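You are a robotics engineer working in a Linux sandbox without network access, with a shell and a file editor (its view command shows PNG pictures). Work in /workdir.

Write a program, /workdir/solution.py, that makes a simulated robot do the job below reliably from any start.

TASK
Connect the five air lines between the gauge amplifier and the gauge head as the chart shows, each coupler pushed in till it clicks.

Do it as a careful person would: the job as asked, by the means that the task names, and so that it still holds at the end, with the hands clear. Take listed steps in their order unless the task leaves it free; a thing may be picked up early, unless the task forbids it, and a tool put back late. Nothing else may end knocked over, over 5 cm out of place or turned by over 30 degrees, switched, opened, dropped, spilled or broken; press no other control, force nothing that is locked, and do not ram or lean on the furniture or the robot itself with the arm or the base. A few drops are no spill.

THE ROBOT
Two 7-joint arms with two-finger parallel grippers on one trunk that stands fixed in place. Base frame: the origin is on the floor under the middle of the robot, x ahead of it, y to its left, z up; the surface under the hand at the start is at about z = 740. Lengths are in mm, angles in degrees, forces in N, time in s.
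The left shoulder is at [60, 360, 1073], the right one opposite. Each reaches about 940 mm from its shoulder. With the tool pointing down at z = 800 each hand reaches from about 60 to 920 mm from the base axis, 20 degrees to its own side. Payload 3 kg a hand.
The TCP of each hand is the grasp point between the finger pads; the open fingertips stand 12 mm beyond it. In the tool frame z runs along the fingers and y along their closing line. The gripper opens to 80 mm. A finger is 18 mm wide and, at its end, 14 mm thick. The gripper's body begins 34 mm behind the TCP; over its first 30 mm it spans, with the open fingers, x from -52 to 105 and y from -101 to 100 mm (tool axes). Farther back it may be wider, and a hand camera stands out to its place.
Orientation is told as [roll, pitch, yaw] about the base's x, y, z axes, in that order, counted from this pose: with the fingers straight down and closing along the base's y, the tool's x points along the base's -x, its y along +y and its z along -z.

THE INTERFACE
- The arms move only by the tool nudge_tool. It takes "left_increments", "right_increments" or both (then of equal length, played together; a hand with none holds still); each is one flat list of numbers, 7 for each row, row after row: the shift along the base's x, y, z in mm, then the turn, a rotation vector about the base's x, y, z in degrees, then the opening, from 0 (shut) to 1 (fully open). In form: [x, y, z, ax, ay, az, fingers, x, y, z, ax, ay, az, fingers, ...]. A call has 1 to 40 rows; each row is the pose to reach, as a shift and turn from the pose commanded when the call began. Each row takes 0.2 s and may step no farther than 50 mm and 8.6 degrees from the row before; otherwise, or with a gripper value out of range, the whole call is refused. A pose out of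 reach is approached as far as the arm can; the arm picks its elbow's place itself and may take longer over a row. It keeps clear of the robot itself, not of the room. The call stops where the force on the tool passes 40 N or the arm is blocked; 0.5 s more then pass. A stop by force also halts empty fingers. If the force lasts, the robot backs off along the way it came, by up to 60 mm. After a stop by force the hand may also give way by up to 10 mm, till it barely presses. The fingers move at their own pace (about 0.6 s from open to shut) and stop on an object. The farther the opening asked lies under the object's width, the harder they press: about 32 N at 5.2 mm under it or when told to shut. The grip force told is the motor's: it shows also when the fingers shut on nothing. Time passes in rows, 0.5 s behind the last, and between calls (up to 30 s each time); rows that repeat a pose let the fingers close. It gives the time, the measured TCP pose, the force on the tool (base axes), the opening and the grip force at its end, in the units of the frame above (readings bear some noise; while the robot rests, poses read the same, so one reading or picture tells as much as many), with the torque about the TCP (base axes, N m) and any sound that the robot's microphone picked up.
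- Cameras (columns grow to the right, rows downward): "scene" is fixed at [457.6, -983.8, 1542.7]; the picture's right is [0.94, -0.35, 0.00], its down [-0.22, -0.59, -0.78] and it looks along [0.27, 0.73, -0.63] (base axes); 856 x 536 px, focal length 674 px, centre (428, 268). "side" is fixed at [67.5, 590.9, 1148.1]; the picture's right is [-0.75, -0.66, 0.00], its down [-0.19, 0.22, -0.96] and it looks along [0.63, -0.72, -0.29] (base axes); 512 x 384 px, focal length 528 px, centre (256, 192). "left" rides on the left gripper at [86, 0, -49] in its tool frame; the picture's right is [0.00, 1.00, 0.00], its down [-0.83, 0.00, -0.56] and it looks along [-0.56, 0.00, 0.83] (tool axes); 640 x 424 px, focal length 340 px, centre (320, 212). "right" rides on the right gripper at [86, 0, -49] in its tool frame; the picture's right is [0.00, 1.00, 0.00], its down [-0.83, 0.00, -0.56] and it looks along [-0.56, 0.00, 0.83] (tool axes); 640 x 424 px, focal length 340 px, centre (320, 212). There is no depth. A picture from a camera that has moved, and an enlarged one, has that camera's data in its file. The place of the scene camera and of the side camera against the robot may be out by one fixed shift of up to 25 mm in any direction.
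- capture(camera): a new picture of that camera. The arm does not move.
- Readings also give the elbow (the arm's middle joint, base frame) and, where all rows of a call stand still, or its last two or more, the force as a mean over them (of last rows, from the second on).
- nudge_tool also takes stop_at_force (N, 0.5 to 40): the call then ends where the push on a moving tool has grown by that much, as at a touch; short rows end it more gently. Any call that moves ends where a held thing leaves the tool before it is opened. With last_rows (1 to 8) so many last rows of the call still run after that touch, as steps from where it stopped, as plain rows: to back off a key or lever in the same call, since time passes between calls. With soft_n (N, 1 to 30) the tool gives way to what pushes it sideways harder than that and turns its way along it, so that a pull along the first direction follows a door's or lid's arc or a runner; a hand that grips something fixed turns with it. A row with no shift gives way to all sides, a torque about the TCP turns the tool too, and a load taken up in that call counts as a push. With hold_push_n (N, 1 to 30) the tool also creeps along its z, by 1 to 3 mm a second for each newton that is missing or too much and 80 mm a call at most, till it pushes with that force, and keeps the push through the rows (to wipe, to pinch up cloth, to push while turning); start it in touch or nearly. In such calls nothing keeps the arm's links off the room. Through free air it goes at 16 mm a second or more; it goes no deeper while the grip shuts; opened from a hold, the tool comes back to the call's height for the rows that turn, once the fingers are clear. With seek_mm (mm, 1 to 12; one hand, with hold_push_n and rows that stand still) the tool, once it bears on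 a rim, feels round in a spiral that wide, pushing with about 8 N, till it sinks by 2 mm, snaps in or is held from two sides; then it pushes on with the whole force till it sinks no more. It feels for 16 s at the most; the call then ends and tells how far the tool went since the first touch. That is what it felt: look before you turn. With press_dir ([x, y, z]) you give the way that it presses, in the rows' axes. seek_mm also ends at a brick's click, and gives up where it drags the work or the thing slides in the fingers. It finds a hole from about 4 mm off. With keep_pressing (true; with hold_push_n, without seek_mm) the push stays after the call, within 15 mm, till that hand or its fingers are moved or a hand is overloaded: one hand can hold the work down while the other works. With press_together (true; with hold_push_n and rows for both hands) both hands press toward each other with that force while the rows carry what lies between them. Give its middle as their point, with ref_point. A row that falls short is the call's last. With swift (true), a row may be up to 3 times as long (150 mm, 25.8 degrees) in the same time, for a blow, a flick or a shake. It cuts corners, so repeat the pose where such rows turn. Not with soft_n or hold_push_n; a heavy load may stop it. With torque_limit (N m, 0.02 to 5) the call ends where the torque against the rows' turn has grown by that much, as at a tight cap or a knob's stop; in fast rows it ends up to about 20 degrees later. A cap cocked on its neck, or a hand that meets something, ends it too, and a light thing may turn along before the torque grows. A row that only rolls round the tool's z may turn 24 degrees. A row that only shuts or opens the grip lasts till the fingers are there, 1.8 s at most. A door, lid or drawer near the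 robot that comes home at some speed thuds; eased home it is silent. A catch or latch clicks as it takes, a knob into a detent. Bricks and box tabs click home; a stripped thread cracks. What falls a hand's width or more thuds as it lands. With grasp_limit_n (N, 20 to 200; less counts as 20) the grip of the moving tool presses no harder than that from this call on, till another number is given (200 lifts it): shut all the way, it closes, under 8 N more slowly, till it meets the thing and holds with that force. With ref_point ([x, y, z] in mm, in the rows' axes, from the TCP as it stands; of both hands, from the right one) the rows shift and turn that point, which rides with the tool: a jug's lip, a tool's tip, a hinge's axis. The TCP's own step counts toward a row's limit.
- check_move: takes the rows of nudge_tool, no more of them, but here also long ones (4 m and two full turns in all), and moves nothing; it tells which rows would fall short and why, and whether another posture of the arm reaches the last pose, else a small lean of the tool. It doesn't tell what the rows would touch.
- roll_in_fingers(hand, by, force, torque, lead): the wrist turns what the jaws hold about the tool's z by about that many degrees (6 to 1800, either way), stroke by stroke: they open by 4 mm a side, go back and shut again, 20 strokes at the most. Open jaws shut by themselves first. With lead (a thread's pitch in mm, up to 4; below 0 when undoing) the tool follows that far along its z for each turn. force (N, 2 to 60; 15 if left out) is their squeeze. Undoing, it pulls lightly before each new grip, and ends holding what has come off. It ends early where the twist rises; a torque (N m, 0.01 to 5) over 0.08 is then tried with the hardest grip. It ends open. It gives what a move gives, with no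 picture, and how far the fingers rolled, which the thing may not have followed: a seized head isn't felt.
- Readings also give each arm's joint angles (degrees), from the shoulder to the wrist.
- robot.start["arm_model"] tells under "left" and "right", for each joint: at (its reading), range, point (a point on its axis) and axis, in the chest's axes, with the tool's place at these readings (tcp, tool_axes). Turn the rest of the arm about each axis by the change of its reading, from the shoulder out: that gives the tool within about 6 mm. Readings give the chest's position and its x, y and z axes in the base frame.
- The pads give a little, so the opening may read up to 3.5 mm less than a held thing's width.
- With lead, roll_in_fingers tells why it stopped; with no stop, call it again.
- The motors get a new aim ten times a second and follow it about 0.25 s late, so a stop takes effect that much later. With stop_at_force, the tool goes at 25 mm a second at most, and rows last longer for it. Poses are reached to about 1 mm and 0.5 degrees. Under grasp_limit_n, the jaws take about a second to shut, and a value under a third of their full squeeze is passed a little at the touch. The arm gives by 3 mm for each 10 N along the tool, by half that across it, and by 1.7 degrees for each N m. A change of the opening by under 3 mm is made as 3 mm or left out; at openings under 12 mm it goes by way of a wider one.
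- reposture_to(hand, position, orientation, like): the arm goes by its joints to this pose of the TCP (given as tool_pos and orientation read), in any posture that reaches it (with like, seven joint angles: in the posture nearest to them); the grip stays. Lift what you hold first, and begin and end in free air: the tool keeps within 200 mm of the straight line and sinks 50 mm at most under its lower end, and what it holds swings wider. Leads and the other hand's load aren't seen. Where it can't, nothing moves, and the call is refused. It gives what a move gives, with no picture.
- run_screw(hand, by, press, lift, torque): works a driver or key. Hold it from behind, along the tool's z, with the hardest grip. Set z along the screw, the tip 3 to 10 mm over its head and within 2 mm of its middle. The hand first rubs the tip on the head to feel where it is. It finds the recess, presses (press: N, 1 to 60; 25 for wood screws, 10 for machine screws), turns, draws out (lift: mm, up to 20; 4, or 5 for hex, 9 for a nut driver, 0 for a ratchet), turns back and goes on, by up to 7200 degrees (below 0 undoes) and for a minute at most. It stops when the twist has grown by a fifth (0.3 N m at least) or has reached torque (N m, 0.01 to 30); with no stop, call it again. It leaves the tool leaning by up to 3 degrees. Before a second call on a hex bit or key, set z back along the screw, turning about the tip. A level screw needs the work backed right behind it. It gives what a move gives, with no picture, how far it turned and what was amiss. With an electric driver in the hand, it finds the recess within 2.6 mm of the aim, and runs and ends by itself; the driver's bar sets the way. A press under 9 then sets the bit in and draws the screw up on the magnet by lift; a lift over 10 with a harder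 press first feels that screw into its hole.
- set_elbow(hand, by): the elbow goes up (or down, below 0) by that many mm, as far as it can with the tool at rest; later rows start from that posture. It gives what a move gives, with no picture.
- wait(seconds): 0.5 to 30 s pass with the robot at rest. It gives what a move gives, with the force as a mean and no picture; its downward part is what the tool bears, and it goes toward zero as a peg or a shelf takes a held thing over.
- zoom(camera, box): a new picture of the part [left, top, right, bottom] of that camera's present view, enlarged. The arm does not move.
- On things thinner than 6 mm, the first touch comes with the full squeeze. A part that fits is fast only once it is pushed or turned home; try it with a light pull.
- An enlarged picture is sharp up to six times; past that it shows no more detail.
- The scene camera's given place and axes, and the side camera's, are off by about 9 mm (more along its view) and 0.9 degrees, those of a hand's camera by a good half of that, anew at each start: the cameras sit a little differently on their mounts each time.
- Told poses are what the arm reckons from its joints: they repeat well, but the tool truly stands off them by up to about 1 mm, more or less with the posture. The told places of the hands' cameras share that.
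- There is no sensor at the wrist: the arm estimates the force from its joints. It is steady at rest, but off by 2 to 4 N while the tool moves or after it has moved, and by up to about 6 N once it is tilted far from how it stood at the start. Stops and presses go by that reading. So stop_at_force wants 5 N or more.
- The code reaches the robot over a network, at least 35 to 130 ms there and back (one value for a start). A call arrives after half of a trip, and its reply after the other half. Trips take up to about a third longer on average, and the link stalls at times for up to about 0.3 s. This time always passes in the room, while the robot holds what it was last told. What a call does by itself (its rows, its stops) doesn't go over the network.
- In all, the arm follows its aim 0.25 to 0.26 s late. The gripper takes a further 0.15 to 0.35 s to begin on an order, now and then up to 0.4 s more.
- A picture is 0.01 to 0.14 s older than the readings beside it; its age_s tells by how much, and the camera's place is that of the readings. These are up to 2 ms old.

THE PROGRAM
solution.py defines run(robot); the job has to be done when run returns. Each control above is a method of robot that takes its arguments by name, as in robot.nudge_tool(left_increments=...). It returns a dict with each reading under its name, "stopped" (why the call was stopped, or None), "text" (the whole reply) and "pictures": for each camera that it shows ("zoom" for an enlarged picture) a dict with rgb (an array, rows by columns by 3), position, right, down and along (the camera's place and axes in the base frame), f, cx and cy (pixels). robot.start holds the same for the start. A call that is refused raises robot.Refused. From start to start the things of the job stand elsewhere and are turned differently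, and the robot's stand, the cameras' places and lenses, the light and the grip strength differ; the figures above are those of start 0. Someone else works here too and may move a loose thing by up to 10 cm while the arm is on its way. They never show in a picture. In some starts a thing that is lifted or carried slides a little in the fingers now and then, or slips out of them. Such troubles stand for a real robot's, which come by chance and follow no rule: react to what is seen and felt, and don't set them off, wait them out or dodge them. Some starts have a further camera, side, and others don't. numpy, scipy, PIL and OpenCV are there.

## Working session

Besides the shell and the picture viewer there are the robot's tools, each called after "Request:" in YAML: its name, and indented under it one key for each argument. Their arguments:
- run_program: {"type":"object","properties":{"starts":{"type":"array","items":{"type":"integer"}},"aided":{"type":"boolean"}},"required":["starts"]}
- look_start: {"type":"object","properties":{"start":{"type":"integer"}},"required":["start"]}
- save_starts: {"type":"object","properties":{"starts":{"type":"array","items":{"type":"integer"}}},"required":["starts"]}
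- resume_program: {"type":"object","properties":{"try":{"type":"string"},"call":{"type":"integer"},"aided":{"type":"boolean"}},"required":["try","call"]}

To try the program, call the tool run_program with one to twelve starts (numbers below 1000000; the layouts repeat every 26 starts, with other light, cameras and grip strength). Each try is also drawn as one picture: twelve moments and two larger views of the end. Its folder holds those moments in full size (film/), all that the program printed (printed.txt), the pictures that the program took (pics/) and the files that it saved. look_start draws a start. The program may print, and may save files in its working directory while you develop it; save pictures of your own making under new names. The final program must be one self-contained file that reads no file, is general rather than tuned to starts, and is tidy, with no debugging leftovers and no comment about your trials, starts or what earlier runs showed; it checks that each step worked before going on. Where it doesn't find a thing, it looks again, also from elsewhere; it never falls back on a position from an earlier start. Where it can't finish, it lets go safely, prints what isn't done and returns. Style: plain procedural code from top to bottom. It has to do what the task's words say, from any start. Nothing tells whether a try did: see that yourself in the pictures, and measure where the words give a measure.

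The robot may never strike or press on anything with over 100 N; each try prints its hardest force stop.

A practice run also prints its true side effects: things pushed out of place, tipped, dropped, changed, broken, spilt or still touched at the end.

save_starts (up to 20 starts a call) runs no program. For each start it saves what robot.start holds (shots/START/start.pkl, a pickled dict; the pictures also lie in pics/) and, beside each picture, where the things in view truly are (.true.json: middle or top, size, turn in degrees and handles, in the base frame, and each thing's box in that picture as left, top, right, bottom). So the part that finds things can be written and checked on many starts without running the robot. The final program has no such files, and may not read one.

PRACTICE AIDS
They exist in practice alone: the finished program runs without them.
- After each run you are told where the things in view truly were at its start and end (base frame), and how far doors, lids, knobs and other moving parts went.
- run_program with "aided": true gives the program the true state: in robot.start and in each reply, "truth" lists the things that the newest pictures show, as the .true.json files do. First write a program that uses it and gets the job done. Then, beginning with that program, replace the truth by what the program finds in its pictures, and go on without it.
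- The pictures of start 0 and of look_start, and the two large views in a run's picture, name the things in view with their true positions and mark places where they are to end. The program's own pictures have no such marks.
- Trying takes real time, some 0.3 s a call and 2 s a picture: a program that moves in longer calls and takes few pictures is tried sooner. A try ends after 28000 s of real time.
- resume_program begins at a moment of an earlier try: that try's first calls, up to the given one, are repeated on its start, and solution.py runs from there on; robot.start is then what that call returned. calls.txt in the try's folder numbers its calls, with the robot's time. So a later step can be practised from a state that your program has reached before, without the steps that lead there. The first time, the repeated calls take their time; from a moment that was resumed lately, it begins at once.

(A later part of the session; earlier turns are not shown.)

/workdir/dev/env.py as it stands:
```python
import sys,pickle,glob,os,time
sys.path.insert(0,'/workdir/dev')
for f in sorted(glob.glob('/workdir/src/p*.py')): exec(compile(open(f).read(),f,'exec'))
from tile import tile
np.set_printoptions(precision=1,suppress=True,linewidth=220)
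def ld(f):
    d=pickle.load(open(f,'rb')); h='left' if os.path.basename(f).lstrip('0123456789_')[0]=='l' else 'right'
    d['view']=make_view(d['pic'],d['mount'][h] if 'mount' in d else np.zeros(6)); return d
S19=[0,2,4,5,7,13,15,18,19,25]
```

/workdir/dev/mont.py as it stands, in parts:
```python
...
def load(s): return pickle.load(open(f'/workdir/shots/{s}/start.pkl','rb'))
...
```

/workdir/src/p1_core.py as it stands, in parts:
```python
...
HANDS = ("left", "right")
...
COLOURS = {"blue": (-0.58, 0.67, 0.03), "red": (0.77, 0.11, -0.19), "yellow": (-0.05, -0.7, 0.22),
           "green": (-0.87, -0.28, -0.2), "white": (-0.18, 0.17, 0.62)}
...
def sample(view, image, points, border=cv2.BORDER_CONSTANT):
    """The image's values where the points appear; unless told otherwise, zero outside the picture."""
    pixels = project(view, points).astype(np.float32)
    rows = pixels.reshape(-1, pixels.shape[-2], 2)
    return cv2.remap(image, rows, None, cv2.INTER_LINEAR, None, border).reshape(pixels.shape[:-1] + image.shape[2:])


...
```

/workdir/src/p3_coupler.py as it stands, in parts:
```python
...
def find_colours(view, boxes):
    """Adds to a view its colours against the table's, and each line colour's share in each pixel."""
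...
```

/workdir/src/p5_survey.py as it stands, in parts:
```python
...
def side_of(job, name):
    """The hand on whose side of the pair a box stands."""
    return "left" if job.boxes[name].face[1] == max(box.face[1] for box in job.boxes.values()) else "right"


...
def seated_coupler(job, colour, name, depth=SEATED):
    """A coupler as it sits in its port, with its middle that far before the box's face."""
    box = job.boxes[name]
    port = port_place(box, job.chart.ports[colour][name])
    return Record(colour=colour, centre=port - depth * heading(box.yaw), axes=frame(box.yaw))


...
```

View /workdir/runs/022_start23/film.png

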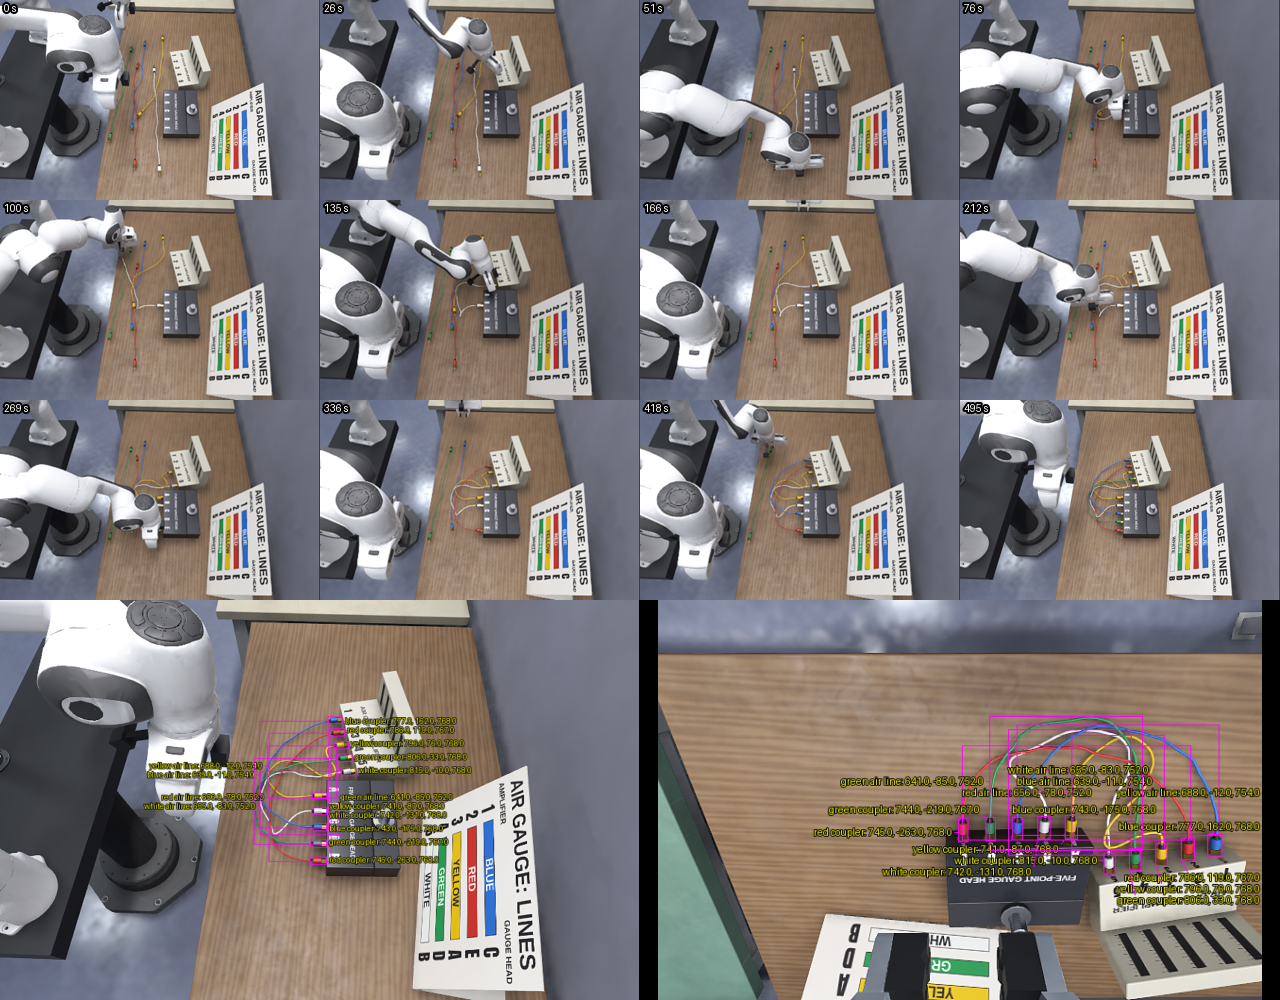

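```bash
cd /workdir; cut -c1-210 runs/022_start23/log.txt | grep -v "plan \|fit #" | head -150
```

```text
  19.5 box gauge head True [ 755.1 -175.4  768. ] 1.4 -0.0
  33.9 box amplifier True [808.   79.5 767.6] 12.0 -0.2
  37.8 chart [('b', 0, 2), ('r', 1, 4), ('y', 2, 0), ('g', 3, 3), ('w', 4, 1)]
  40.0 SURVEY #1 call 30 0 in; b(630,302,89|0.9) b(604,-249,-90|0.8) g(552,252,89|1.0) g(505,-300,-97|0.9) r(600,130,82|0.9) r(634,-422,-90|0.7) w(694,112,97|0.8) w(745,-444,-90|0.7) y(738,352,89|0.9) y(634,-17
  40.0  posture white gauge head ['right', -8, 0, 12]
  52.8  pick white width 13.6 z 754.5
  56.8   port #4 white gauge head True [ 755.7 -175.7  768. ]
  56.8   grip 13.5 (array([-9.8,  0.9,  7.2]), 6.3)
  63.8    depth 6.7 [-12.   -3.3   6.2] 13.5
  66.2    depth 5.5 [-9.4 -3.2  3.2] 13.5
  66.2    hold True [ 727.3 -131.6  774.9] [-9.3 -3.4  3.2] 13.5
  68.6    depth 4.3 [-9.4 -2.5  4.3] 13.5
  68.6    hold True [ 728.6 -131.6  774.8] [-9.3 -2.7  4.3] 13.5
  71.0    depth 3.0 [-8.3 -1.5  3.6] 13.5
  71.0    hold True [ 729.8 -131.8  774.9] [-8.3 -1.7  3.6] 13.5
  71.0    TEXT heard: snap
  73.4    depth 1.4 [-8.3 -3.9  3.5] 13.5
  73.4    hold True [ 731.4 -131.4  774.9] [-8.2 -4.1  3.5] 13.5
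  75.8    depth 0.6 [-8.7 -4.3  4.1] 13.6
  75.8  PLUG white gauge head True
  82.7 SURVEY #6 call 54 1 in; b(630,302,89|0.9) b(604,-249,-90|0.8) g(552,252,89|0.9) g(504,-301,-97|0.8) r(600,130,82|0.9) r(635,-421,-82|0.7) w(646,122,119|0.8) y(737,352,89|0.8) y(634,-178,-120|0.7)
  82.7  posture white amplifier ['left', -15, -20, 12]
  96.2  pick white width 13.4 z 757.4
 104.1  LAID white [501.1 229.1 786.7]
 108.3 SURVEY #9 call 69 1 in; b(630,302,89|0.9) b(605,-249,-82|0.7) g(552,252,89|0.9) g(505,-300,-97|0.9) r(600,130,82|0.9) r(635,-421,-82|0.7) w(503,243,105|0.9) y(608,-135,-75|1.1) y(737,355,97|0.8)
 108.3  posture white amplifier ['left', -15, -20, 12]
 123.7  pick white width 13.8 z 754.2
 128.1   port #12 white amplifier False [808.   79.5 767.6]
 129.8   port #13 white amplifier True [807.9  79.3 767.6]
 129.8   grip 13.5 (array([-12.4,   0.8,   8.4]), 15.0)
 136.6    depth 7.1 [-14.7   3.2   1.9] 13.5
 139.0    depth 5.7 [-13.2   2.2   1. ] 13.5
 139.0    hold True [796.2  -9.9 774.6] [-13.4  -0.6   1. ] 13.5
 141.4    depth 4.8 [-14.3   3.5   0.9] 13.5
 141.4    hold True [797.1 -10.  775. ] [-14.7   0.4   0.9] 13.5
 143.8    depth 3.5 [-11.3   0.9  -0.2] 13.5
 143.8    hold True [798.4  -9.6 775. ] [-11.2  -1.5  -0.2] 13.5
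 146.2    depth 2.5 [-11.    0.3   1.1] 13.5
 146.2    hold True [799.4  -9.5 775.3] [-10.8  -2.    1.1] 13.5
 146.2    TEXT heard: snap
 148.6    depth 1.2 [-13.5   2.7   1. ] 13.5
 148.6    hold True [800.7  -9.5 775.2] [-13.8  -0.2   1. ] 13.5
 151.0    depth -0.3 [-14.9   4.3   1.9] 13.5
 151.0  PLUG white amplifier True
 160.7 SURVEY #15 call 97 2 in; b(632,302,89|0.9) b(605,-249,-82|0.7) g(552,252,89|1.0) g(504,-301,-97|0.9) r(600,132,82|0.9) r(635,-421,-82|0.8) y(612,-161,-82|1.1) y(740,356,89|0.9)
 160.7  posture yellow amplifier ['left', -8, 0, 12]
 173.6  pick yellow width 13.6 z 753.7
 177.5   port #18 yellow amplifier True [809.   78.6 767.6]
 177.5   grip 13.6 (array([-11.8,   0.3,   5.5]), 5.8)
 184.3    depth 6.5 [-14.    4.7   3.1] 13.6
 186.7    depth 5.4 [-12.7   3.9   0.8] 13.6
 186.7    hold True [780.3  73.4 772.7] [-13.2   1.2   0.8] 13.6
 189.1    depth 4.6 [-12.3   3.3   1.7] 13.8
 189.1    hold True [781.2  73.3 772.5] [-12.7   0.7   1.7] 13.8
 191.5    depth 3.3 [-12.4   3.7   1.2] 13.8
 191.5    hold True [782.4  73.5 772.5] [-12.9   1.    1.2] 13.8
 193.9    depth 1.9 [-11.7   4.9   1.2] 13.8
 193.9    hold True [783.8  73.8 772.4] [-12.5   2.3   1.2] 13.8
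 193.9    TEXT heard: snap
 196.3    depth 0.2 [-13.2   4.   -0.5] 13.8
 196.3    hold True [785.4  74.4 772.5] [-13.8   1.2  -0.5] 13.8
 198.7    depth -0.1 [-16.4   6.2   3.2] 13.8
 198.7  PLUG yellow amplifier True
 205.4 SURVEY #20 call 122 3 in; b(630,302,89|0.8) b(605,-249,-82|0.7) g(552,252,89|1.0) g(504,-301,-97|0.9) r(600,130,82|0.9) r(634,-422,-82|0.7) y(610,-161,-82|1.1) y(785,-43,172|0.4)
 205.4  posture yellow gauge head ['right', -8, 0, 12]
 217.8  pick yellow width 13.6 z 757.6
 221.1   port #23 yellow gauge head True [ 755.6 -175.4  768. ]
 221.1   grip 13.4 (array([-11.5,   0.4,   8.2]), 7.1)
 227.9    depth 6.4 [-10.9  -0.8   5.7] 13.3
 230.4    depth 4.9 [-7.6  0.7  3.4] 13.4
 232.8    depth 3.9 [-8.  -0.8  2.8] 13.4
 235.2    depth 2.7 [-8.1 -1.4  4. ] 13.4
 235.2    hold True [727.3 -87.4 776.1] [-8.1 -1.6  4. ] 13.4
 237.6    depth 1.7 [-8.4 -0.9  3. ] 13.4
 237.6    hold True [728.3 -87.3 776. ] [-8.4 -1.1  3. ] 13.4
 237.6    TEXT heard: snap
 240.0    depth 0.4 [-8.3 -2.   3.3] 13.4
 240.0    hold True [729.6 -87.5 775.9] [-8.2 -2.2  3.3] 13.4
 242.4    depth -0.8 [-12.7  -2.6   4.6] 13.4
 242.4  PLUG yellow gauge head True
 248.8 SURVEY #25 call 147 4 in; b(632,302,89|0.9) b(603,-249,-82|0.7) g(552,252,89|1.0) g(505,-300,-97|0.9) r(597,149,75|0.9) r(634,-365,-112|0.6)
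 248.8  posture red gauge head ['right', -8, 0, 12]
 261.9  pick red width 13.6 z 754.4
 265.9   port #28 red gauge head True [ 755.3 -175.6  768. ]
 265.9   grip 13.6 (array([-9.6,  0.8,  6.1]), 6.2)
 272.7    depth 5.9 [-9.4 -3.1  5. ] 13.6
 275.1    depth 3.8 [-9.  -1.5  1. ] 13.6
 275.1    hold True [ 732.1 -263.6  773.8] [-9.  -1.7  1. ] 13.6
 277.5    depth 1.7 [-9.  -2.9  1.4] 13.6
 277.5    hold True [ 734.2 -263.9  773.7] [-8.9 -3.1  1.4] 13.6
 277.5    TEXT heard: snap
 279.9    depth -0.1 [-9.1 -2.6  1.1] 13.6
 279.9    hold True [ 736.  -263.5  773.9] [-9.  -2.8  1.1] 13.6
 282.3    depth -0.4 [-11.   -1.8   2.8] 13.6
 282.3  PLUG red gauge head True
 288.5 SURVEY #30 call 170 5 in; b(630,302,89|0.8) b(605,-249,-82|0.7) g(552,252,89|1.0) g(505,-300,-97|0.9) r(592,184,105|0.8)
 288.5  posture red amplifier ['left', -8, 0, 12]
 301.6  pick red width 13.6 z 753.7
 305.2   port #33 red amplifier True [808.4  78.7 767.6]
 305.2   grip 13.5 (array([-11.3,   0.6,   5.9]), 5.2)
 312.0    depth 6.2 [-11.6   2.1   3.9] 13.6
 314.4    depth 4.8 [-13.1   3.7   4.2] 13.8
 314.4    hold True [771.7 116.3 772.7] [-13.6   0.9   4.2] 13.8
 316.8    depth 3.7 [-13.9   2.8   1.8] 13.8
 316.8    hold True [772.7 116.7 772.5] [-14.2  -0.2   1.8] 13.8
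 319.2    depth 2.9 [-14.7   3.2   2.8] 13.8
 319.2    hold True [773.5 116.7 772.6] [-15.    0.1   2.8] 13.8
 319.2    TEXT heard: snap
 321.6    depth 1.5 [-14.1   3.6   2.5] 13.8
 321.6    hold True [774.8 117.2 772.3] [-14.5   0.6   2.5] 13.8
 324.0    depth 0.2 [-11.6   3.1   2.2] 13.8
 324.0  PLUG red amplifier True
 330.6 SURVEY #35 call 194 6 in; b(630,302,89|0.9) b(603,-249,-82|0.7) g(552,252,89|1.0) g(505,-300,-97|0.9) y(785,-39,172|0.4) y(707,-99,180|0.4)
 330.6  posture blue amplifier ['left', -8, 0, 12]
 343.6  pick blue width 13.6 z 754.1
 346.8   port #38 blue amplifier True [808.4  78.5 767.6]
 346.8   grip 13.6 (array([-10.9,   0.6,   6.2]), 6.3)
 353.8    depth 6.7 [-12.7   2.6   1.2] 13.6
 356.2    depth 5.2 [-12.7   3.1   0.5] 13.6
 356.2    hold True [762.5 159.5 773.2] [-13.1   0.4   0.5] 13.6
 358.6    depth 4.2 [-13.    3.    0.5] 13.6
 358.6    hold True [763.4 160.  773.3] [-13.3   0.2   0.5] 13.6
 361.0    depth 2.4 [-12.4   2.3   1.2] 13.8
 361.0    hold True [765.2 160.  773.3] [-12.6  -0.3   1.2] 13.8
 361.0    TEXT heard: snap
 363.4    depth 0.5 [-11.9   1.6   0.9] 13.8
 363.4    hold True [767.  160.6 773.1] [-12.   -0.9   0.9] 13.8
 365.8    depth 0.1 [-13.3   2.    3.2] 13.8
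 365.8  PLUG blue amplifier True
 372.0 SURVEY #40 call 218 7 in; b(609,-274,-67|0.7) g(552,252,89|0.9) g(504,-301,-97|0.9) y(709,-99,180|0.4)
 372.0  posture blue gauge head ['right', -8, 0, 12]
 384.1  pick blue width 13.6 z 754.6
 387.1   port #43 blue gauge head True [ 755.6 -175.5  768. ]
 387.1   grip 13.6 (array([-11. ,   0.5,   6.3]), 6.5)
 393.9    depth 6.5 [-11.4  -0.2   0.9] 13.5
 396.3    depth 4.8 [-10.1  -1.1   0.1] 13.5
 396.3    hold True [ 727.8 -175.7  774.1] [-10.1  -1.3   0.1] 13.5
 398.7    depth 3.2 [-11.4  -1.6   0.9] 13.5
 398.7    hold True [ 729.4 -175.5  774.3] [-11.4  -1.9   0.9] 13.5
 398.7    TEXT heard: snap
 401.1    depth 0.9 [-11.   -2.3   1.5] 13.5
 401.1    hold True [ 731.7 -175.8  774.2] [-10.9  -2.6   1.5] 13.5
 403.5    depth 0.1 [-11.1  -0.9   2.6] 13.5
 403.5  PLUG blue gauge head True
 410.0 SURVEY #45 call 241 8 in; g(552,252,89|1.0) g(504,-301,-97|0.9)
 410.0  posture green amplifier ['left', -15, -16, 12]
 422.9  pick green width 13.6 z 754.7
 426.9   port #48 green amplifier True [809.   79.2 767.6]
 426.9   grip 13.6 (array([-11.4,   0.5,   6.9]), 12.6)
 433.9    depth 6.8 [-12.    0.2   1.8] 13.5
```

```bash
cd /workdir; cut -c1-260 runs/022_start15/log.txt | grep -v "plan \|fit #" | head -24; echo; cut -c1-260 runs/022_start0/log.txt | grep -v "plan \|fit #\|depth" | head -125
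```

```text
  18.8 box amplifier True [742.4 112.3 772.2] 10.4 0.1
  32.2 box gauge head True [ 740.8 -135.1  768.7] -0.2 0.2
  35.9 chart [('b', 0, 2), ('r', 1, 4), ('y', 2, 0), ('g', 3, 3), ('w', 4, 1)]
  38.7 SURVEY #1 call 30 0 in; b(620,350,89|1.0) b(635,-207,-82|0.7) g(641,-342,-82|0.8) g(515,196,89|0.8) r(543,348,82|0.9) r(485,-205,-97|0.9) w(600,215,105|1.0) w(559,-330,-97|0.8) y(678,-175,-97|1.0) y(802,367,67|0.9)
  51.7  pick yellow width 13.7 z 753.5
  59.9    hold True [562.5 237.4 787.5] [ 9.2 -3.6 -2.6] 13.7
  61.7    hold True [547.5 239.  787.4] [10.2 -3.4 -3. ] 13.7
  63.4    hold True [530.8 241.1 786.8] [ 9.2 -3.8 -0.6] 13.7
  80.0  LAID yellow [713.7 364.  784.8]
  84.1 SURVEY #4 call 55 0 in; b(618,350,89|0.9) b(635,-208,-82|0.7) g(641,-342,-82|0.8) g(512,195,97|0.8) r(545,347,82|0.9) r(485,-205,-97|0.9) w(600,215,105|1.0) w(559,-331,-97|0.8) y(683,-159,-75|1.1) y(711,374,82|1.0)
  98.3 box amplifier True [740.7 115.7 767.4] 10.0 -0.1
 100.4 SURVEY #5 call 67 0 in; b(618,351,89|0.9) b(635,-208,-82|0.8) g(641,-342,-82|0.8) g(511,197,97|0.8) r(485,-205,-97|0.9) r(541,348,82|0.9) w(600,216,105|1.0) w(559,-331,-97|0.8) y(682,-157,-75|1.1) y(711,376,82|1.0)
 112.4  pick yellow width 13.7 z 752.8
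 141.3  LAID yellow [714.2 379.5 784.8]
 147.5 SURVEY #8 call 94 0 in; b(618,350,89|0.9) b(635,-207,-82|0.7) g(641,-342,-82|0.8) g(511,197,97|0.7) r(541,348,82|0.9) r(485,-205,-97|0.9) w(600,216,105|0.9) w(559,-331,-97|0.8) y(677,-137,-75|1.1) y(711,391,82|1.0)
 161.1 box amplifier True [741.  115.7 767.6] 10.0 -0.1
 163.3 SURVEY #9 call 106 0 in; b(618,350,89|1.0) b(635,-207,-82|0.7) g(641,-342,-82|0.8) g(512,195,97|0.8) r(544,347,82|0.9) r(485,-205,-97|0.9) w(602,215,97|1.0) w(559,-331,-97|0.8) y(679,-138,-75|1.1) y(713,391,82|1.0)
 175.4  pick yellow width 13.7 z 752.6
 202.1  LAID yellow [714.  394.7 783.8]
 206.2 SURVEY #12 call 131 0 in; b(618,350,89|0.8) b(635,-208,-82|0.7) g(512,195,97|0.8) g(641,-342,-82|0.8) r(543,347,82|0.9) r(485,-205,-97|0.9) w(600,215,105|1.0) w(559,-331,-97|0.8) y(678,-133,-75|1.1) y(714,405,75|1.0)
 220.5 box amplifier True [740.7 115.6 767.7] 10.0 -0.2
 222.6 SURVEY #13 call 143 0 in; b(618,350,89|0.9) b(635,-207,-82|0.7) g(512,195,97|0.8) g(641,-342,-82|0.8) r(543,347,82|0.9) r(485,-205,-97|0.9) w(600,215,105|1.0) w(559,-331,-97|0.8) y(678,-133,-75|1.1) y(713,404,75|1.0)
 235.0  pick yellow width 13.7 z 752.6
 260.5  LAID yellow [715.5 394.  784. ]

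  19.7 box gauge head True [ 772.  -283.7  767.8] -6.2 0.6
  35.5 box amplifier True [776.8 -33.6 772.2] 11.3 -0.2
  39.6 chart [('b', 0, 2), ('r', 1, 4), ('y', 2, 0), ('g', 3, 3), ('w', 4, 1)]
  41.7 SURVEY #1 call 30 0 in; b(732,-494,-90|0.9) b(691,59,97|0.9) g(586,-386,-90|0.9) g(590,173,89|0.8) r(507,-423,-90|0.9) r(522,129,89|0.9) w(635,-355,-97|1.0) w(656,200,89|1.0) y(587,-260,-149|1.0) y(808,215,75|1.0)
  55.1  pick yellow width 13.8 z 753.7
  89.9  LAID yellow [711.1 258.5 784.3]
  94.4 SURVEY #4 call 58 0 in; b(733,-494,-82|0.9) b(727,61,89|0.9) g(588,167,89|0.9) g(585,-386,-90|0.9) r(522,129,89|0.9) r(507,-424,-90|0.9) w(635,-355,-97|1.0) w(656,201,89|1.0) y(606,-247,-97|1.0) y(714,271,75|0.9)
 110.5 box amplifier True [776.6 -33.8 767.7] 11.3 -0.2
 112.8 SURVEY #5 call 70 0 in; b(726,60,89|0.9) b(732,-494,-90|0.8) g(586,-386,-90|0.9) g(589,172,89|0.9) r(523,135,89|1.0) r(507,-424,-90|0.9) w(635,-355,-97|1.0) w(656,200,89|1.0) y(606,-247,-97|1.0) y(713,270,75|0.9)
 112.8  posture blue gauge head ['right', -8, 0, 12]
 125.7  pick blue width 13.6 z 754.0
 129.1   port #8 blue gauge head True [ 771.6 -283.8  767.8]
 129.1   grip 13.6 (array([-11.2,   0.7,   6.3]), 5.3)
 138.6    hold True [ 744.5 -280.5  773.8] [-10.6  -3.5  -1.9] 13.6
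 141.0    hold True [ 747.  -281.   773.5] [-9.9 -3.9 -2.8] 13.6
 141.0    TEXT heard: snap
 143.5    hold True [ 748.6 -281.1  773.9] [-10.4  -1.8   0.1] 13.6
 145.9  PLUG blue gauge head True
 152.5 SURVEY #10 call 93 1 in; b(731,63,89|0.9) g(586,-386,-90|1.0) g(587,171,89|0.9) r(507,-423,-90|0.9) r(523,135,89|0.9) w(631,-351,-82|1.0) w(656,200,89|1.0) y(604,-247,-105|1.0) y(714,271,75|0.9)
 152.5  posture blue amplifier ['left', -8, 0, 12]
 164.9  pick blue width 2.8 z 752.5
 172.4  LAID blue [ 632.4 -115.7  783.2]
 176.4 SURVEY #12 call 107 1 in; b(751,94,52|0.9) g(586,-386,-90|0.9) g(586,167,89|0.9) r(523,135,89|0.9) r(507,-423,-90|0.9) w(631,-351,-82|1.1) w(656,200,89|1.0) y(714,271,75|0.9) y(594,-242,-105|0.5)
 179.5 SURVEY #13 call 110 1 in; b(752,95,52|0.8) g(586,-386,-90|0.9) g(588,167,89|0.9) r(523,135,89|1.0) r(507,-423,-90|0.9) w(630,-352,-82|1.0) w(656,200,89|1.0) y(714,271,75|1.0) y(594,-242,-105|0.4)
 196.0 box amplifier True [776.6 -33.8 767.8] 11.3 -0.0
 198.3 SURVEY #14 call 122 1 in; b(752,95,52|0.8) g(586,-386,-90|0.9) g(586,167,89|0.9) r(523,135,89|0.9) r(506,-423,-90|0.9) w(631,-351,-82|1.1) w(656,200,89|1.0) y(713,270,75|0.9) y(594,-242,-105|0.4)
 201.4 SURVEY #15 call 125 1 in; b(751,94,52|0.8) g(585,-388,-90|0.9) g(586,167,89|0.9) r(523,134,89|0.9) r(507,-424,-90|0.9) w(630,-352,-82|1.1) w(656,200,89|1.0) y(713,270,75|0.9) y(594,-242,-105|0.4)
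 217.7 box amplifier True [776.6 -34.  767.9] 11.1 -0.5
 219.9 SURVEY #16 call 137 1 in; b(751,94,52|0.8) g(586,-388,-90|0.9) g(588,167,89|0.9) r(523,134,89|0.9) r(507,-424,-90|0.9) w(631,-351,-82|1.1) w(656,199,89|1.0) y(714,270,75|0.9) y(594,-242,-105|0.5)
 219.9  posture blue amplifier ['left', -8, 0, 12]
 223.2 SURVEY #17 call 140 1 in; b(751,94,52|0.8) g(586,-386,-90|0.9) g(588,167,89|0.9) r(522,129,89|0.9) r(507,-424,-90|0.9) w(631,-351,-82|1.0) w(656,200,89|1.0) y(714,270,75|0.9) y(594,-242,-105|0.5)
 223.2  posture blue amplifier ['left', -8, 0, 12]
 226.3 SURVEY #18 call 143 1 in; b(751,94,52|0.8) g(588,-388,-90|0.9) g(586,167,89|0.9) r(523,135,89|0.9) r(507,-424,-90|0.9) w(630,-352,-82|1.1) w(656,199,89|1.0) y(714,270,75|0.9) y(594,-242,-105|0.5)
 226.3  posture yellow amplifier ['left', -15, -4, 12]
 238.9  pick yellow width 13.6 z 754.6
 242.9   port #21 yellow amplifier True [776.7 -34.  767.9]
 242.9   grip 13.6 (array([-9.6, -0.3,  7.1]), 14.2)
 252.4    hold True [750.9 -38.9 774.6] [-13.3   3.8   2.4] 13.6
 252.4    TEXT heard: snap
 254.8    hold True [753.8 -38.6 774.6] [-15.1   2.4   1. ] 13.6
 257.3  PLUG yellow amplifier True
 264.0 SURVEY #23 call 165 2 in; b(751,94,52|0.9) g(586,-386,-90|0.9) g(588,167,89|0.9) r(523,135,89|0.9) r(507,-424,-90|0.9) w(631,-351,-82|1.1) w(656,200,89|1.0) y(609,-244,-82|0.7) y(734,-57,-165|0.6)
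 264.0  posture yellow gauge head ['right', -15, 0, 12]
 277.1  pick yellow width 13.6 z 756.6
 285.5  LAID yellow [ 619.9 -468.5  787. ]
 289.8 SURVEY #26 call 180 2 in; b(722,16,75|0.9) g(588,167,89|1.0) g(585,-388,-90|0.8) r(523,135,89|0.9) r(506,-424,-90|0.9) w(657,199,89|1.0) w(632,-352,-82|1.0) y(614,-475,-90|1.0) y(736,-59,-157|0.5)
 289.8  posture yellow gauge head ['right', -15, 0, 12]
 302.8  pick yellow width 13.8 z 753.8
 306.9   port #29 yellow gauge head False [ 771.6 -283.8  767.8]
 308.7   port #30 yellow gauge head True [ 771.7 -283.6  767.8]
 308.7   grip 13.8 (array([-10. ,   0.4,   5.6]), 11.1)
 318.1    hold True [ 753.7 -192.9  772.9] [-11.4  -2.5   0.5] 13.8
 320.6    hold True [ 754.7 -193.2  773.1] [-9.8 -2.1 -2. ] 13.8
 323.0    hold True [ 755.9 -193.1  773. ] [-10.5  -1.2  -0.1] 13.8
 325.4    hold True [ 757.2 -193.4  773.2] [-10.2  -2.3  -0.9] 13.8
 325.4    TEXT heard: snap
 327.9    hold True [ 759.3 -193.7  773.2] [-10.3  -2.6  -0.4] 13.8
 330.4  PLUG yellow gauge head True
 336.6 SURVEY #32 call 207 3 in; b(723,16,105|0.9) g(588,167,89|0.9) g(585,-388,-90|0.9) r(522,129,89|1.0) r(507,-424,-90|0.9) w(632,-352,-82|1.0) w(656,200,89|1.0) y(738,-212,-172|0.5)
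 336.6  posture white amplifier ['right', -15, -8, 12]
 350.1  pick white width 13.6 z 756.2
 357.4  LAID white [535.7 214.2 786.5]
 361.7 SURVEY #35 call 222 3 in; b(723,22,105|0.8) g(588,167,89|0.9) g(585,-388,-90|0.8) r(523,135,89|1.0) r(507,-423,-90|0.9) w(536,227,97|1.0) w(628,-318,-90|1.0) y(738,-211,-172|0.5)
 361.7  posture white gauge head ['right', -8, 0, 12]
 374.7  pick white width 13.6 z 754.6
 378.2   port #38 white gauge head True [ 771.7 -283.6  767.8]
 378.2   grip 13.6 (array([-11.1,   0.6,   7. ]), 6.6)
 387.7    hold True [ 749.4 -236.7  774.7] [-9.2 -2.5  0.8] 13.6
 387.7    TEXT heard: snap
 390.1    hold True [ 752.5 -237.   774.7] [-11.8  -1.6   1.3] 13.6
 392.5  PLUG white gauge head True
 398.9 SURVEY #40 call 244 4 in; b(729,27,97|0.8) g(586,-386,-90|0.9) g(588,167,89|0.9) r(507,-424,-90|0.9) r(522,129,89|0.9) w(540,208,97|0.9) y(738,-212,-172|0.5) y(736,-59,-157|0.4)
 398.9  posture white amplifier ['right', -15, -8, 12]
 412.4  pick white width 13.8 z 754.3
 417.0   port #43 white amplifier False [776.7 -34.  767.9]
 418.8   port #44 white amplifier True [776.1 -34.8 767.9]
 418.8   grip 13.6 (array([-10.9,   0.7,   6.6]), 13.5)
 428.2    hold True [ 765.6 -125.5  773.4] [-8.7 -3.8 -0.1] 13.6
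 430.6    hold True [ 767.4 -125.4  773.7] [-11.4  -4.7   1.1] 13.6
 433.1    TEXT heard: snap
 438.0  PLUG white amplifier True
 444.7 SURVEY #46 call 270 5 in; b(730,32,89|0.8) g(588,167,89|1.0) g(585,-388,-90|0.9) r(523,134,89|1.0) r(507,-424,-90|0.9) y(737,-61,-157|0.5) y(739,-211,-172|0.5)
 444.7  posture green amplifier ['left', -15, -20, 12]
 458.1  pick green width 13.6 z 754.4
 461.9   port #49 green amplifier True [778.9 -35.6 767.9]
 461.9   grip 13.6 (array([-9.9, -0.2,  6.8]), 13.9)
 471.8    hold True [761.9 -82.6 773.6] [-13.3   0.5   0.8] 13.6
 474.3    hold True [764.2 -82.8 773.6] [-14.    0.    1.4] 13.6
 474.3    STOP stopped in row 8 (left hand): the force on the tool passed its limit at 40 N (the readings are from 
 479.5  PLUG green amplifier False
 487.6  LAID green [642.4 154.4 785.4]
 494.0 SURVEY #51 call 297 5 in; b(729,32,89|0.8) g(584,-384,-90|0.9) g(642,167,82|0.9) r(507,-424,-90|0.9) r(523,134,89|0.9) y(731,-59,-157|0.4)
 494.0  posture green gauge head ['right', -8, 0, 12]
 507.2  pick green width 13.6 z 754.2
 510.6   port #54 green gauge head True [ 772.2 -283.6  767.8]
 510.6   grip 13.6 (array([-11.3,   0.4,   6. ]), 4.2)
 520.1    hold True [ 739.6 -324.5  773.3] [-10.   -2.2   0.5] 13.6
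 522.5    hold True [ 740.5 -324.7  773.4] [-11.4  -1.2   2.8] 13.6
 525.0    hold True [ 741.7 -324.7  773.5] [-13.9  -3.    3.8] 13.6
 527.4    hold True [ 743.  -325.   773.8] [-11.5  -2.3   3.1] 13.6
 527.4    TEXT heard: snap
 529.8    hold True [ 744.9 -325.3  773.8] [-13.   -2.7   2.3] 13.6
 532.3  PLUG green gauge head True
 539.0 SURVEY #56 call 322 6 in; b(729,33,89|0.9) g(637,129,82|0.9) r(507,-424,-90|0.9) r(523,134,89|0.9) y(739,-213,-172|0.5)
 539.0  posture green amplifier ['left', -15, -20, 12]
 552.1  pick green width 13.6 z 754.8
 555.5   port #59 green amplifier False [772.7 -34.2 767.9]
 557.6   port #60 green amplifier True [772.9 -33.8 767.9]
 557.6   grip 13.6 (array([-9.5, -0. ,  7. ]), 12.3)
 566.9    hold True [755.9 -80.7 773.6] [-14.4   0.7   2.7] 13.6
 566.9    STOP stopped in row 8 (left hand): the force on the tool passed its limit at 44 N (the readings are from 
 572.2  PLUG green amplifier False
 580.9  LAID green [608.3 109.  786.5]
 587.8 SURVEY #62 call 350 6 in; b(729,29,89|0.9) g(607,122,97|0.9) r(524,135,89|1.0) r(507,-423,-90|0.9) y(738,-209,180|0.6)
 587.8  posture blue amplifier ['left', -8, 0, 12]
 595.8  pick blue None
 602.3 SURVEY #65 call 358 6 in; b(732,34,75|0.8) g(606,121,97|0.9) r(507,-424,-90|0.9) r(523,134,89|0.9) y(739,-209,180|0.6)
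 602.3  posture red amplifier ['left', -8, 0, 12]
 615.6  pick red width 13.6 z 754.2
 619.0   port #68 red amplifier True [772.3 -32.7 767.9]
 619.0   grip 13.6 (array([-10.6,  -0.3,   6.8]), 4.8)
 628.5    hold True [737.    4.6 774.5] [-13.5   3.    0.4] 13.6
 630.9    hold True [738.5   4.7 774.6] [-13.    0.5   1.6] 13.6
 633.3    hold True [740.2   5.  774.8] [-13.9   0.5   0. ] 13.6
 633.3    TEXT heard: snap
```

```bash
cd /workdir; cut -c1-260 runs/022_start0/log.txt | awk '$1>455 && $1<480 || $1>552 && $1<604 || $1>636' | grep -v "hold" | head -100 | cut -c1-170; grep -A3 -n "row 8" runs/022_start0/calls.txt | head; ls runs/022_start0 | grep -v pkl
```

```text
 458.1  pick green width 13.6 z 754.4
 461.9   port #49 green amplifier True [778.9 -35.6 767.9]
 461.9   fit #50 hand green [ 750.1 -109.4  873.8] d [-1.1  0.2  0.3] c 0.80 err [-1.  -0.2 -0.1] yaw 0 tilt 1/0
 461.9   grip 13.6 (array([-9.9, -0.2,  6.8]), 13.9)
 469.4    depth 7.1 [-12.8   7.2   2.9] 13.6
 471.8    depth 3.9 [-13.    3.1   0.8] 13.6
 474.3    depth 1.7 [-13.7   2.7   1.4] 13.6
 474.3    STOP stopped in row 8 (left hand): the force on the tool passed its limit at 40 N (the readings are from 
 476.3    depth 0.5 [-0.4 -0.4  0.5] 14.0
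 479.5  PLUG green amplifier False
 552.1  pick green width 13.6 z 754.8
 555.5   port #59 green amplifier False [772.7 -34.2 767.9]
 557.6   port #60 green amplifier True [772.9 -33.8 767.9]
 557.6   fit #61 hand green [737.8 -61.4 874. ] d [-1.1  0.   1.2] c 0.81 err [-1.2 -0.2  0. ] yaw -0 tilt 2/1
 557.6   grip 13.6 (array([-9.5, -0. ,  7. ]), 12.3)
 564.5    depth 6.8 [-11.6   1.8   1.8] 13.6
 566.9    depth 4.3 [-14.    3.5   2.7] 13.6
 566.9    STOP stopped in row 8 (left hand): the force on the tool passed its limit at 44 N (the readings are from 
 569.0    depth 2.7 [-1.4 -0.5  1.2] 14.0
 572.2  PLUG green amplifier False
 580.9  LAID green [608.3 109.  786.5]
 587.8 SURVEY #62 call 350 6 in; b(729,29,89|0.9) g(607,122,97|0.9) r(524,135,89|1.0) r(507,-423,-90|0.9) y(738,-209,180|0.6)
 587.8  posture blue amplifier ['left', -8, 0, 12]
 587.8   plan left sleeve rpy [-16.   0.  90.] z 759.8 open 26 cost 41 
 593.0   fit #63 1 blue [730.9  31.5 747.5] d [-0.4  1.6 -0. ] c 0.77 err [ 0.6 -0.9  0.5] yaw 0 tilt -0/0
 593.0   plan left sleeve rpy [-16.  -8.  87.] z 760.2 open 21 cost 45 
 595.8   fit #64 2 blue [730.9  31.4 746.3] d [-0.1  0.  -1.2] c 0.74 err [ 0.5 -0.8 -0.7] yaw -0 tilt -2/0
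 595.8   plan None
 595.8  pick blue None
 602.3 SURVEY #65 call 358 6 in; b(732,34,75|0.8) g(606,121,97|0.9) r(507,-424,-90|0.9) r(523,134,89|0.9) y(739,-209,180|0.6)
 602.3  posture red amplifier ['left', -8, 0, 12]
 602.3   plan left sleeve's end rpy [ 0.  0. 90.] z 754.0 open 26 cost 34 
 638.2    depth -1.4 [-13.6   4.6   2.2] 13.6
 638.2  PLUG red amplifier True
 645.1 SURVEY #70 call 382 7 in; b(729,29,89|0.8) g(610,123,89|1.0) r(507,-426,-90|0.9) y(738,-209,180|0.5)
 645.1  posture red gauge head ['right', -8, 0, 12]
 645.1   plan right sleeve rpy [  0.  -8. -90.] z 754.0 open 26 cost 1 proper
 650.4   fit #71 1 red [ 508.  -427.4  747.6] d [ 0.9 -1.5  0.1] c 0.85 err [-0.6  1.   0.6] yaw -0 tilt -1/0
 650.4   plan right sleeve rpy [ -0.  -7. -90.] z 754.3 open 26 cost 1 proper
 653.0   fit #72 2 red [ 507.4 -427.6  748.3] d [ 0.2 -0.6  0.7] c 0.75 err [-0.4  0.4  1.4] yaw -1 tilt 1/0
 653.0   plan right sleeve rpy [ -0.  -9. -91.] z 754.7 open 26 cost 1 proper
 658.2  pick red width 13.6 z 754.4
 661.7   port #73 red gauge head True [ 772.4 -283.6  767.8]
 661.7   fit #74 hand red [ 727.4 -343.2  872.2] d [-0.1 -0.2  0. ] c 0.90 err [-0.5 -0.3  0.2] yaw 0 tilt 0/0
 661.7   grip 13.6 (array([-11.7,   0.2,   6.3]), 7.7)
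 668.7    depth 7.1 [-14.2  -2.1   2.7] 13.6
 671.1    depth 5.4 [-10.8  -1.2   2.2] 13.6
 673.5    depth 4.3 [-10.4  -2.    2. ] 13.6
 676.0    depth 3.0 [-10.6  -2.4   0.6] 13.6
 678.4    depth 1.7 [-11.1  -0.2   1.4] 13.8
 680.8    depth 0.5 [-10.8  -3.7   2.2] 13.8
 680.8    TEXT heard: snap
 683.3    depth -1.3 [-9.4 -0.2 -0.6] 13.8
 685.7    depth -2.7 [-12.7  -1.8   3.2] 13.8
 685.7  PLUG red gauge head True
 692.3 SURVEY #75 call 408 8 in; b(729,31,89|0.9) g(607,122,97|0.9) y(738,-209,180|0.5)
 692.3  posture green amplifier ['left', -15, -16, 12]
 692.3   plan left sleeve's end rpy [ 0.  0. 98.] z 754.0 open 26 cost 34 
 697.9   fit #76 1 green [607.6 119.8 747.5] d [-0.2 -0.7  0. ] c 0.80 err [-0.2 -0.6  0.5] yaw 0 tilt -0/0
 697.9   plan left sleeve rpy [ -0. -15.  94.] z 754.7 open 26 cost 3 proper
 700.7   fit #77 2 green [607.6 119.8 746.7] d [-0.1  0.  -0.8] c 0.77 err [-0.3 -0.6 -0.3] yaw 0 tilt -1/0
 700.7   plan left sleeve rpy [ -0. -14.  94.] z 754.6 open 26 cost 4 proper
 706.0  pick green width 13.6 z 754.3
 709.5   port #78 green amplifier False [772.3 -32.7 767.9]
 711.3   port #79 green amplifier True [771.4 -33.4 767.9]
 711.3   fit #80 hand green [738.7 -59.7 873.7] d [-0.8  0.   1. ] c 0.80 err [-0.2  0.3  0.7] yaw -0 tilt 3/2
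 711.3   grip 13.6 (array([-10.9,  -0. ,   6.8]), 12.4)
 718.3    depth 6.7 [-13.1   2.    0.6] 13.6
 720.7    depth 3.7 [-11.3   2.5   2.4] 13.6
 723.2    depth 1.8 [-13.8   4.1   1.7] 14.0
 723.2    TEXT heard: snap
 725.6    depth -0.5 [-9.9 -0.4  2.4] 14.0
 728.1    depth -2.3 [-12.9   0.8   1.6] 14.0
 728.1  PLUG green amplifier True
 735.5 SURVEY #81 call 433 9 in; b(730,29,89|0.9) y(739,-209,180|0.5)
 735.5  posture blue amplifier ['left', -8, 0, 12]
 735.5   plan right hose rpy [ 0.  0. 62.] z 752.8 open 16 cost 111 
 740.0   fit #82 1 blue [730.2  30.5 747.6] d [-0.1  0.6  0.1] c 0.74 err [-0.5 -0.3  0.6] yaw -0 tilt 0/0
 740.0   plan right hose rpy [ 0.  0. 56.] z 752.8 open 16 cost 120 
 747.8  pick blue width 2.8 z 752.5
 755.0  LAID blue [619.  -57.8 783.4]
 758.5 SURVEY #83 call 447 9 in; b(734,106,37|0.7) y(704,-189,180|0.5)
 758.5  posture blue amplifier ['left', -8, 0, 12]
 758.5   plan None
 761.5 SURVEY #84 call 450 9 in; b(734,106,37|0.7) y(702,-189,180|0.5) y(688,-31,-172|0.5)
 761.5  posture blue amplifier ['left', -8, 0, 12]
 761.5   plan None
 764.8 SURVEY #85 call 453 9 in; b(734,106,37|0.8) y(702,-189,180|0.5) y(688,-31,-172|0.4)
 764.8  posture blue amplifier ['left', -8, 0, 12]
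 764.8   plan None
 767.8 SURVEY #86 call 456 9 in; b(734,106,37|0.7) y(704,-189,180|0.5) y(690,-31,-165|0.5)
 767.8  posture blue amplifier ['left', -8, 0, 12]
 767.8   plan None
 770.9 SURVEY #87 call 459 9 in; b(734,106,37|0.7) y(704,-189,180|0.5)
 770.9  posture blue amplifier ['left', -8, 0, 12]
 770.9   plan None
 774.0 SURVEY #88 call 462 9 in; b(734,106,37|0.7) y(703,-189,180|0.5)
 774.0  posture blue amplifier ['left', -8, 0, 12]
 774.0   plan None
 777.1 SURVEY #89 call 465 9 in; b(734,106,37|0.7) y(705,-189,180|0.5) y(691,-30,-165|0.4)
calls.txt
film
film.png
log.txt
pics
printed.txt
solution.py
```

View /workdir/runs/022_start0/film.png

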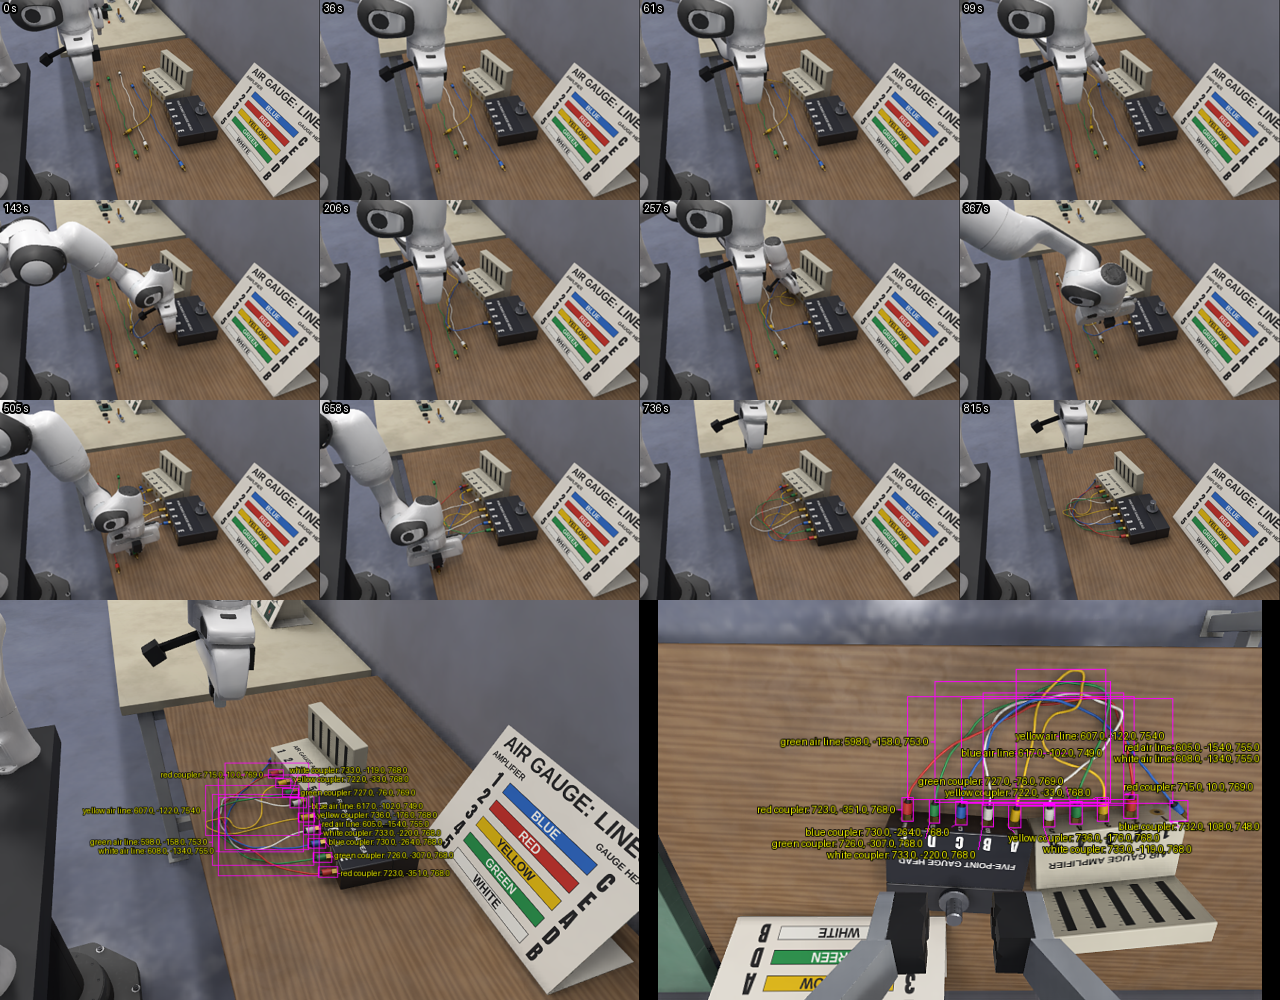

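```bash
cd /workdir; cat dev/tile.py; sed -n 433,450p runs/022_start0/calls.txt | cut -c1-220; cat > dev/s1.py <<'EOF'
from env import *
run=sys.argv[1]; ims=[]
for n in sys.argv[2:]:
    d=pickle.load(open(glob.glob('/workdir/runs/%s/%03d_*.pkl'%(run,int(n)))[0],'rb'))
    for v in d['views'][-2:]:
        im=v.rgb.copy(); cv2.putText(im,n,(5,20),0,0.7,(255,255,0),2); ims.append(im)
h=max(i.shape[0] for i in ims); w=max(i.shape[1] for i in ims)
ims=[cv2.resize(i,(640,424)) for i in ims]
if len(ims)%2: ims.append(ims[0]*0)
cv2.imwrite('/workdir/dev/v/s1.png',np.vstack([np.hstack(ims[i:i+2]) for i in range(0,len(ims),2)])[...,::-1])
EOF
cd dev; python3 s1.py 022_start0 81 83
cat > s2.py <<'EOF'
from env import *
A=[];B=[]
for f in sorted(glob.glob('/workdir/runs/022_start[02]*/*_survey.pkl')):
    d=pickle.load(open(f,'rb')); job=Record(**d['job'])
    views=dict(zip(HANDS,[find_colours(v,job.boxes) for v in d['views']]))
    for c in COLOURS:
        for n in job.boxes:
            s=seated_coupler(job,c,n)
            own=np.array([[a,b,5] for a in (-14,-10,-6,-2) for b in (-3,0,3)])
            sc=[max(sample(v,v.shares[c],(s.centre+(own+[0,dy,0])@s.axes.T)[None]).mean() for dy in (-4,-2,0,2,4)) for v in views.values()]
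            x=sc[HANDS.index(side_of(job,n))]
            (A if (c,n) in job.plugged else B).append((round(float(x),2),round(float(max(sc)),2),f[-24:-11],c,n[0]))
print(len(A),sorted(A)[:12]); print(len(B),sorted(B)[::-1][:12])
EOF
python3 s2.py
```

```text
import sys,pickle,numpy as np,cv2
def rd(f):
    if f.endswith('.pkl'):
        d=pickle.load(open(f,'rb')); return d['pic']['rgb'][:,:,::-1].copy()
    return cv2.imread(f)
def tile(ims,cols,out,names=None):
    H=max(i.shape[0] for i in ims); W=max(i.shape[1] for i in ims)
    rows=(len(ims)+cols-1)//cols
    M=np.zeros((rows*H,cols*W,3),np.uint8)
    for k,i in enumerate(ims):
        i=i.copy()
        if names: cv2.putText(i,str(names[k]),(5,18),0,0.55,(0,255,255),2)
        M[k//cols*H:k//cols*H+i.shape[0],k%cols*W:k%cols*W+i.shape[1]]=i
    cv2.imwrite(out,M)
if __name__=='__main__':
    out=sys.argv[1]; cols=int(sys.argv[2]); sc=float(sys.argv[3]); fs=sys.argv[4:]
    tile([cv2.resize(rd(f),None,fx=sc,fy=sc,interpolation=cv2.INTER_AREA if sc<1 else cv2.INTER_CUBIC) for f in fs],cols,out,[f.split('/')[-1][:-4] for f in fs])
433 735.8 s capture
434 740.0 s nudge_tool
435 740.1 s capture
436 742.8 s nudge_tool
437 743.9 s nudge_tool
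438 745.9 s nudge_tool
439 747.8 s nudge_tool
440 749.8 s nudge_tool
441 750.6 s nudge_tool
442 752.1 s nudge_tool
443 753.9 s nudge_tool
444 755.0 s nudge_tool
445 758.5 s nudge_tool
446 758.6 s capture
447 758.7 s capture
448 761.5 s nudge_tool
449 761.7 s capture
450 761.9 s capture
301 [(0.63, 0.73, '22_start0/056', 'white', 'a'), (0.64, 0.7, '22_start0/051', 'white', 'a'), (0.69, 0.93, '22_start0/046', 'white', 'a'), (0.75, 0.94, '22_start0/081', 'white', 'a'), (0.76, 0.84, '22_start0/065', 'white', 'a'), (0.77, 0.91, '22_start0/062', 'white', 'a'), (0.78, 0.92, '22_start0/091', 'white', 'a'), (0.79, 0.95, '22_start0/070', 'white', 'a'), (0.8, 0.8, '2_start23/050', 'red', 'a'), (0.8, 0.89, '22_start0/086', 'white', 'a'), (0.8, 0.91, '22_start0/075', 'white', 'a'), (0.8, 0.91, '22_start0/083', 'white', 'a')]
249 [(0.01, 0.06, '22_start0/001', 'blue', 'a'), (0.01, 0.04, '22_start0/056', 'blue', 'a'), (0.01, 0.03, '22_start0/051', 'blue', 'a'), (0.01, 0.01, '22_start0/004', 'blue', 'a'), (0.0, 0.07, '22_start0/001', 'yellow', 'a'), (0.0, 0.04, '22_start0/026', 'blue', 'a'), (0.0, 0.03, '22_start0/098', 'blue', 'a'), (0.0, 0.03, '22_start0/085', 'blue', 'a'), (0.0, 0.03, '22_start0/032', 'blue', 'a'), (0.0, 0.03, '22_start0/023', 'blue', 'a'), (0.0, 0.03, '22_start0/017', 'blue', 'a'), (0.0, 0.03, '22_start0/016', 'blue', 'a')]
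```

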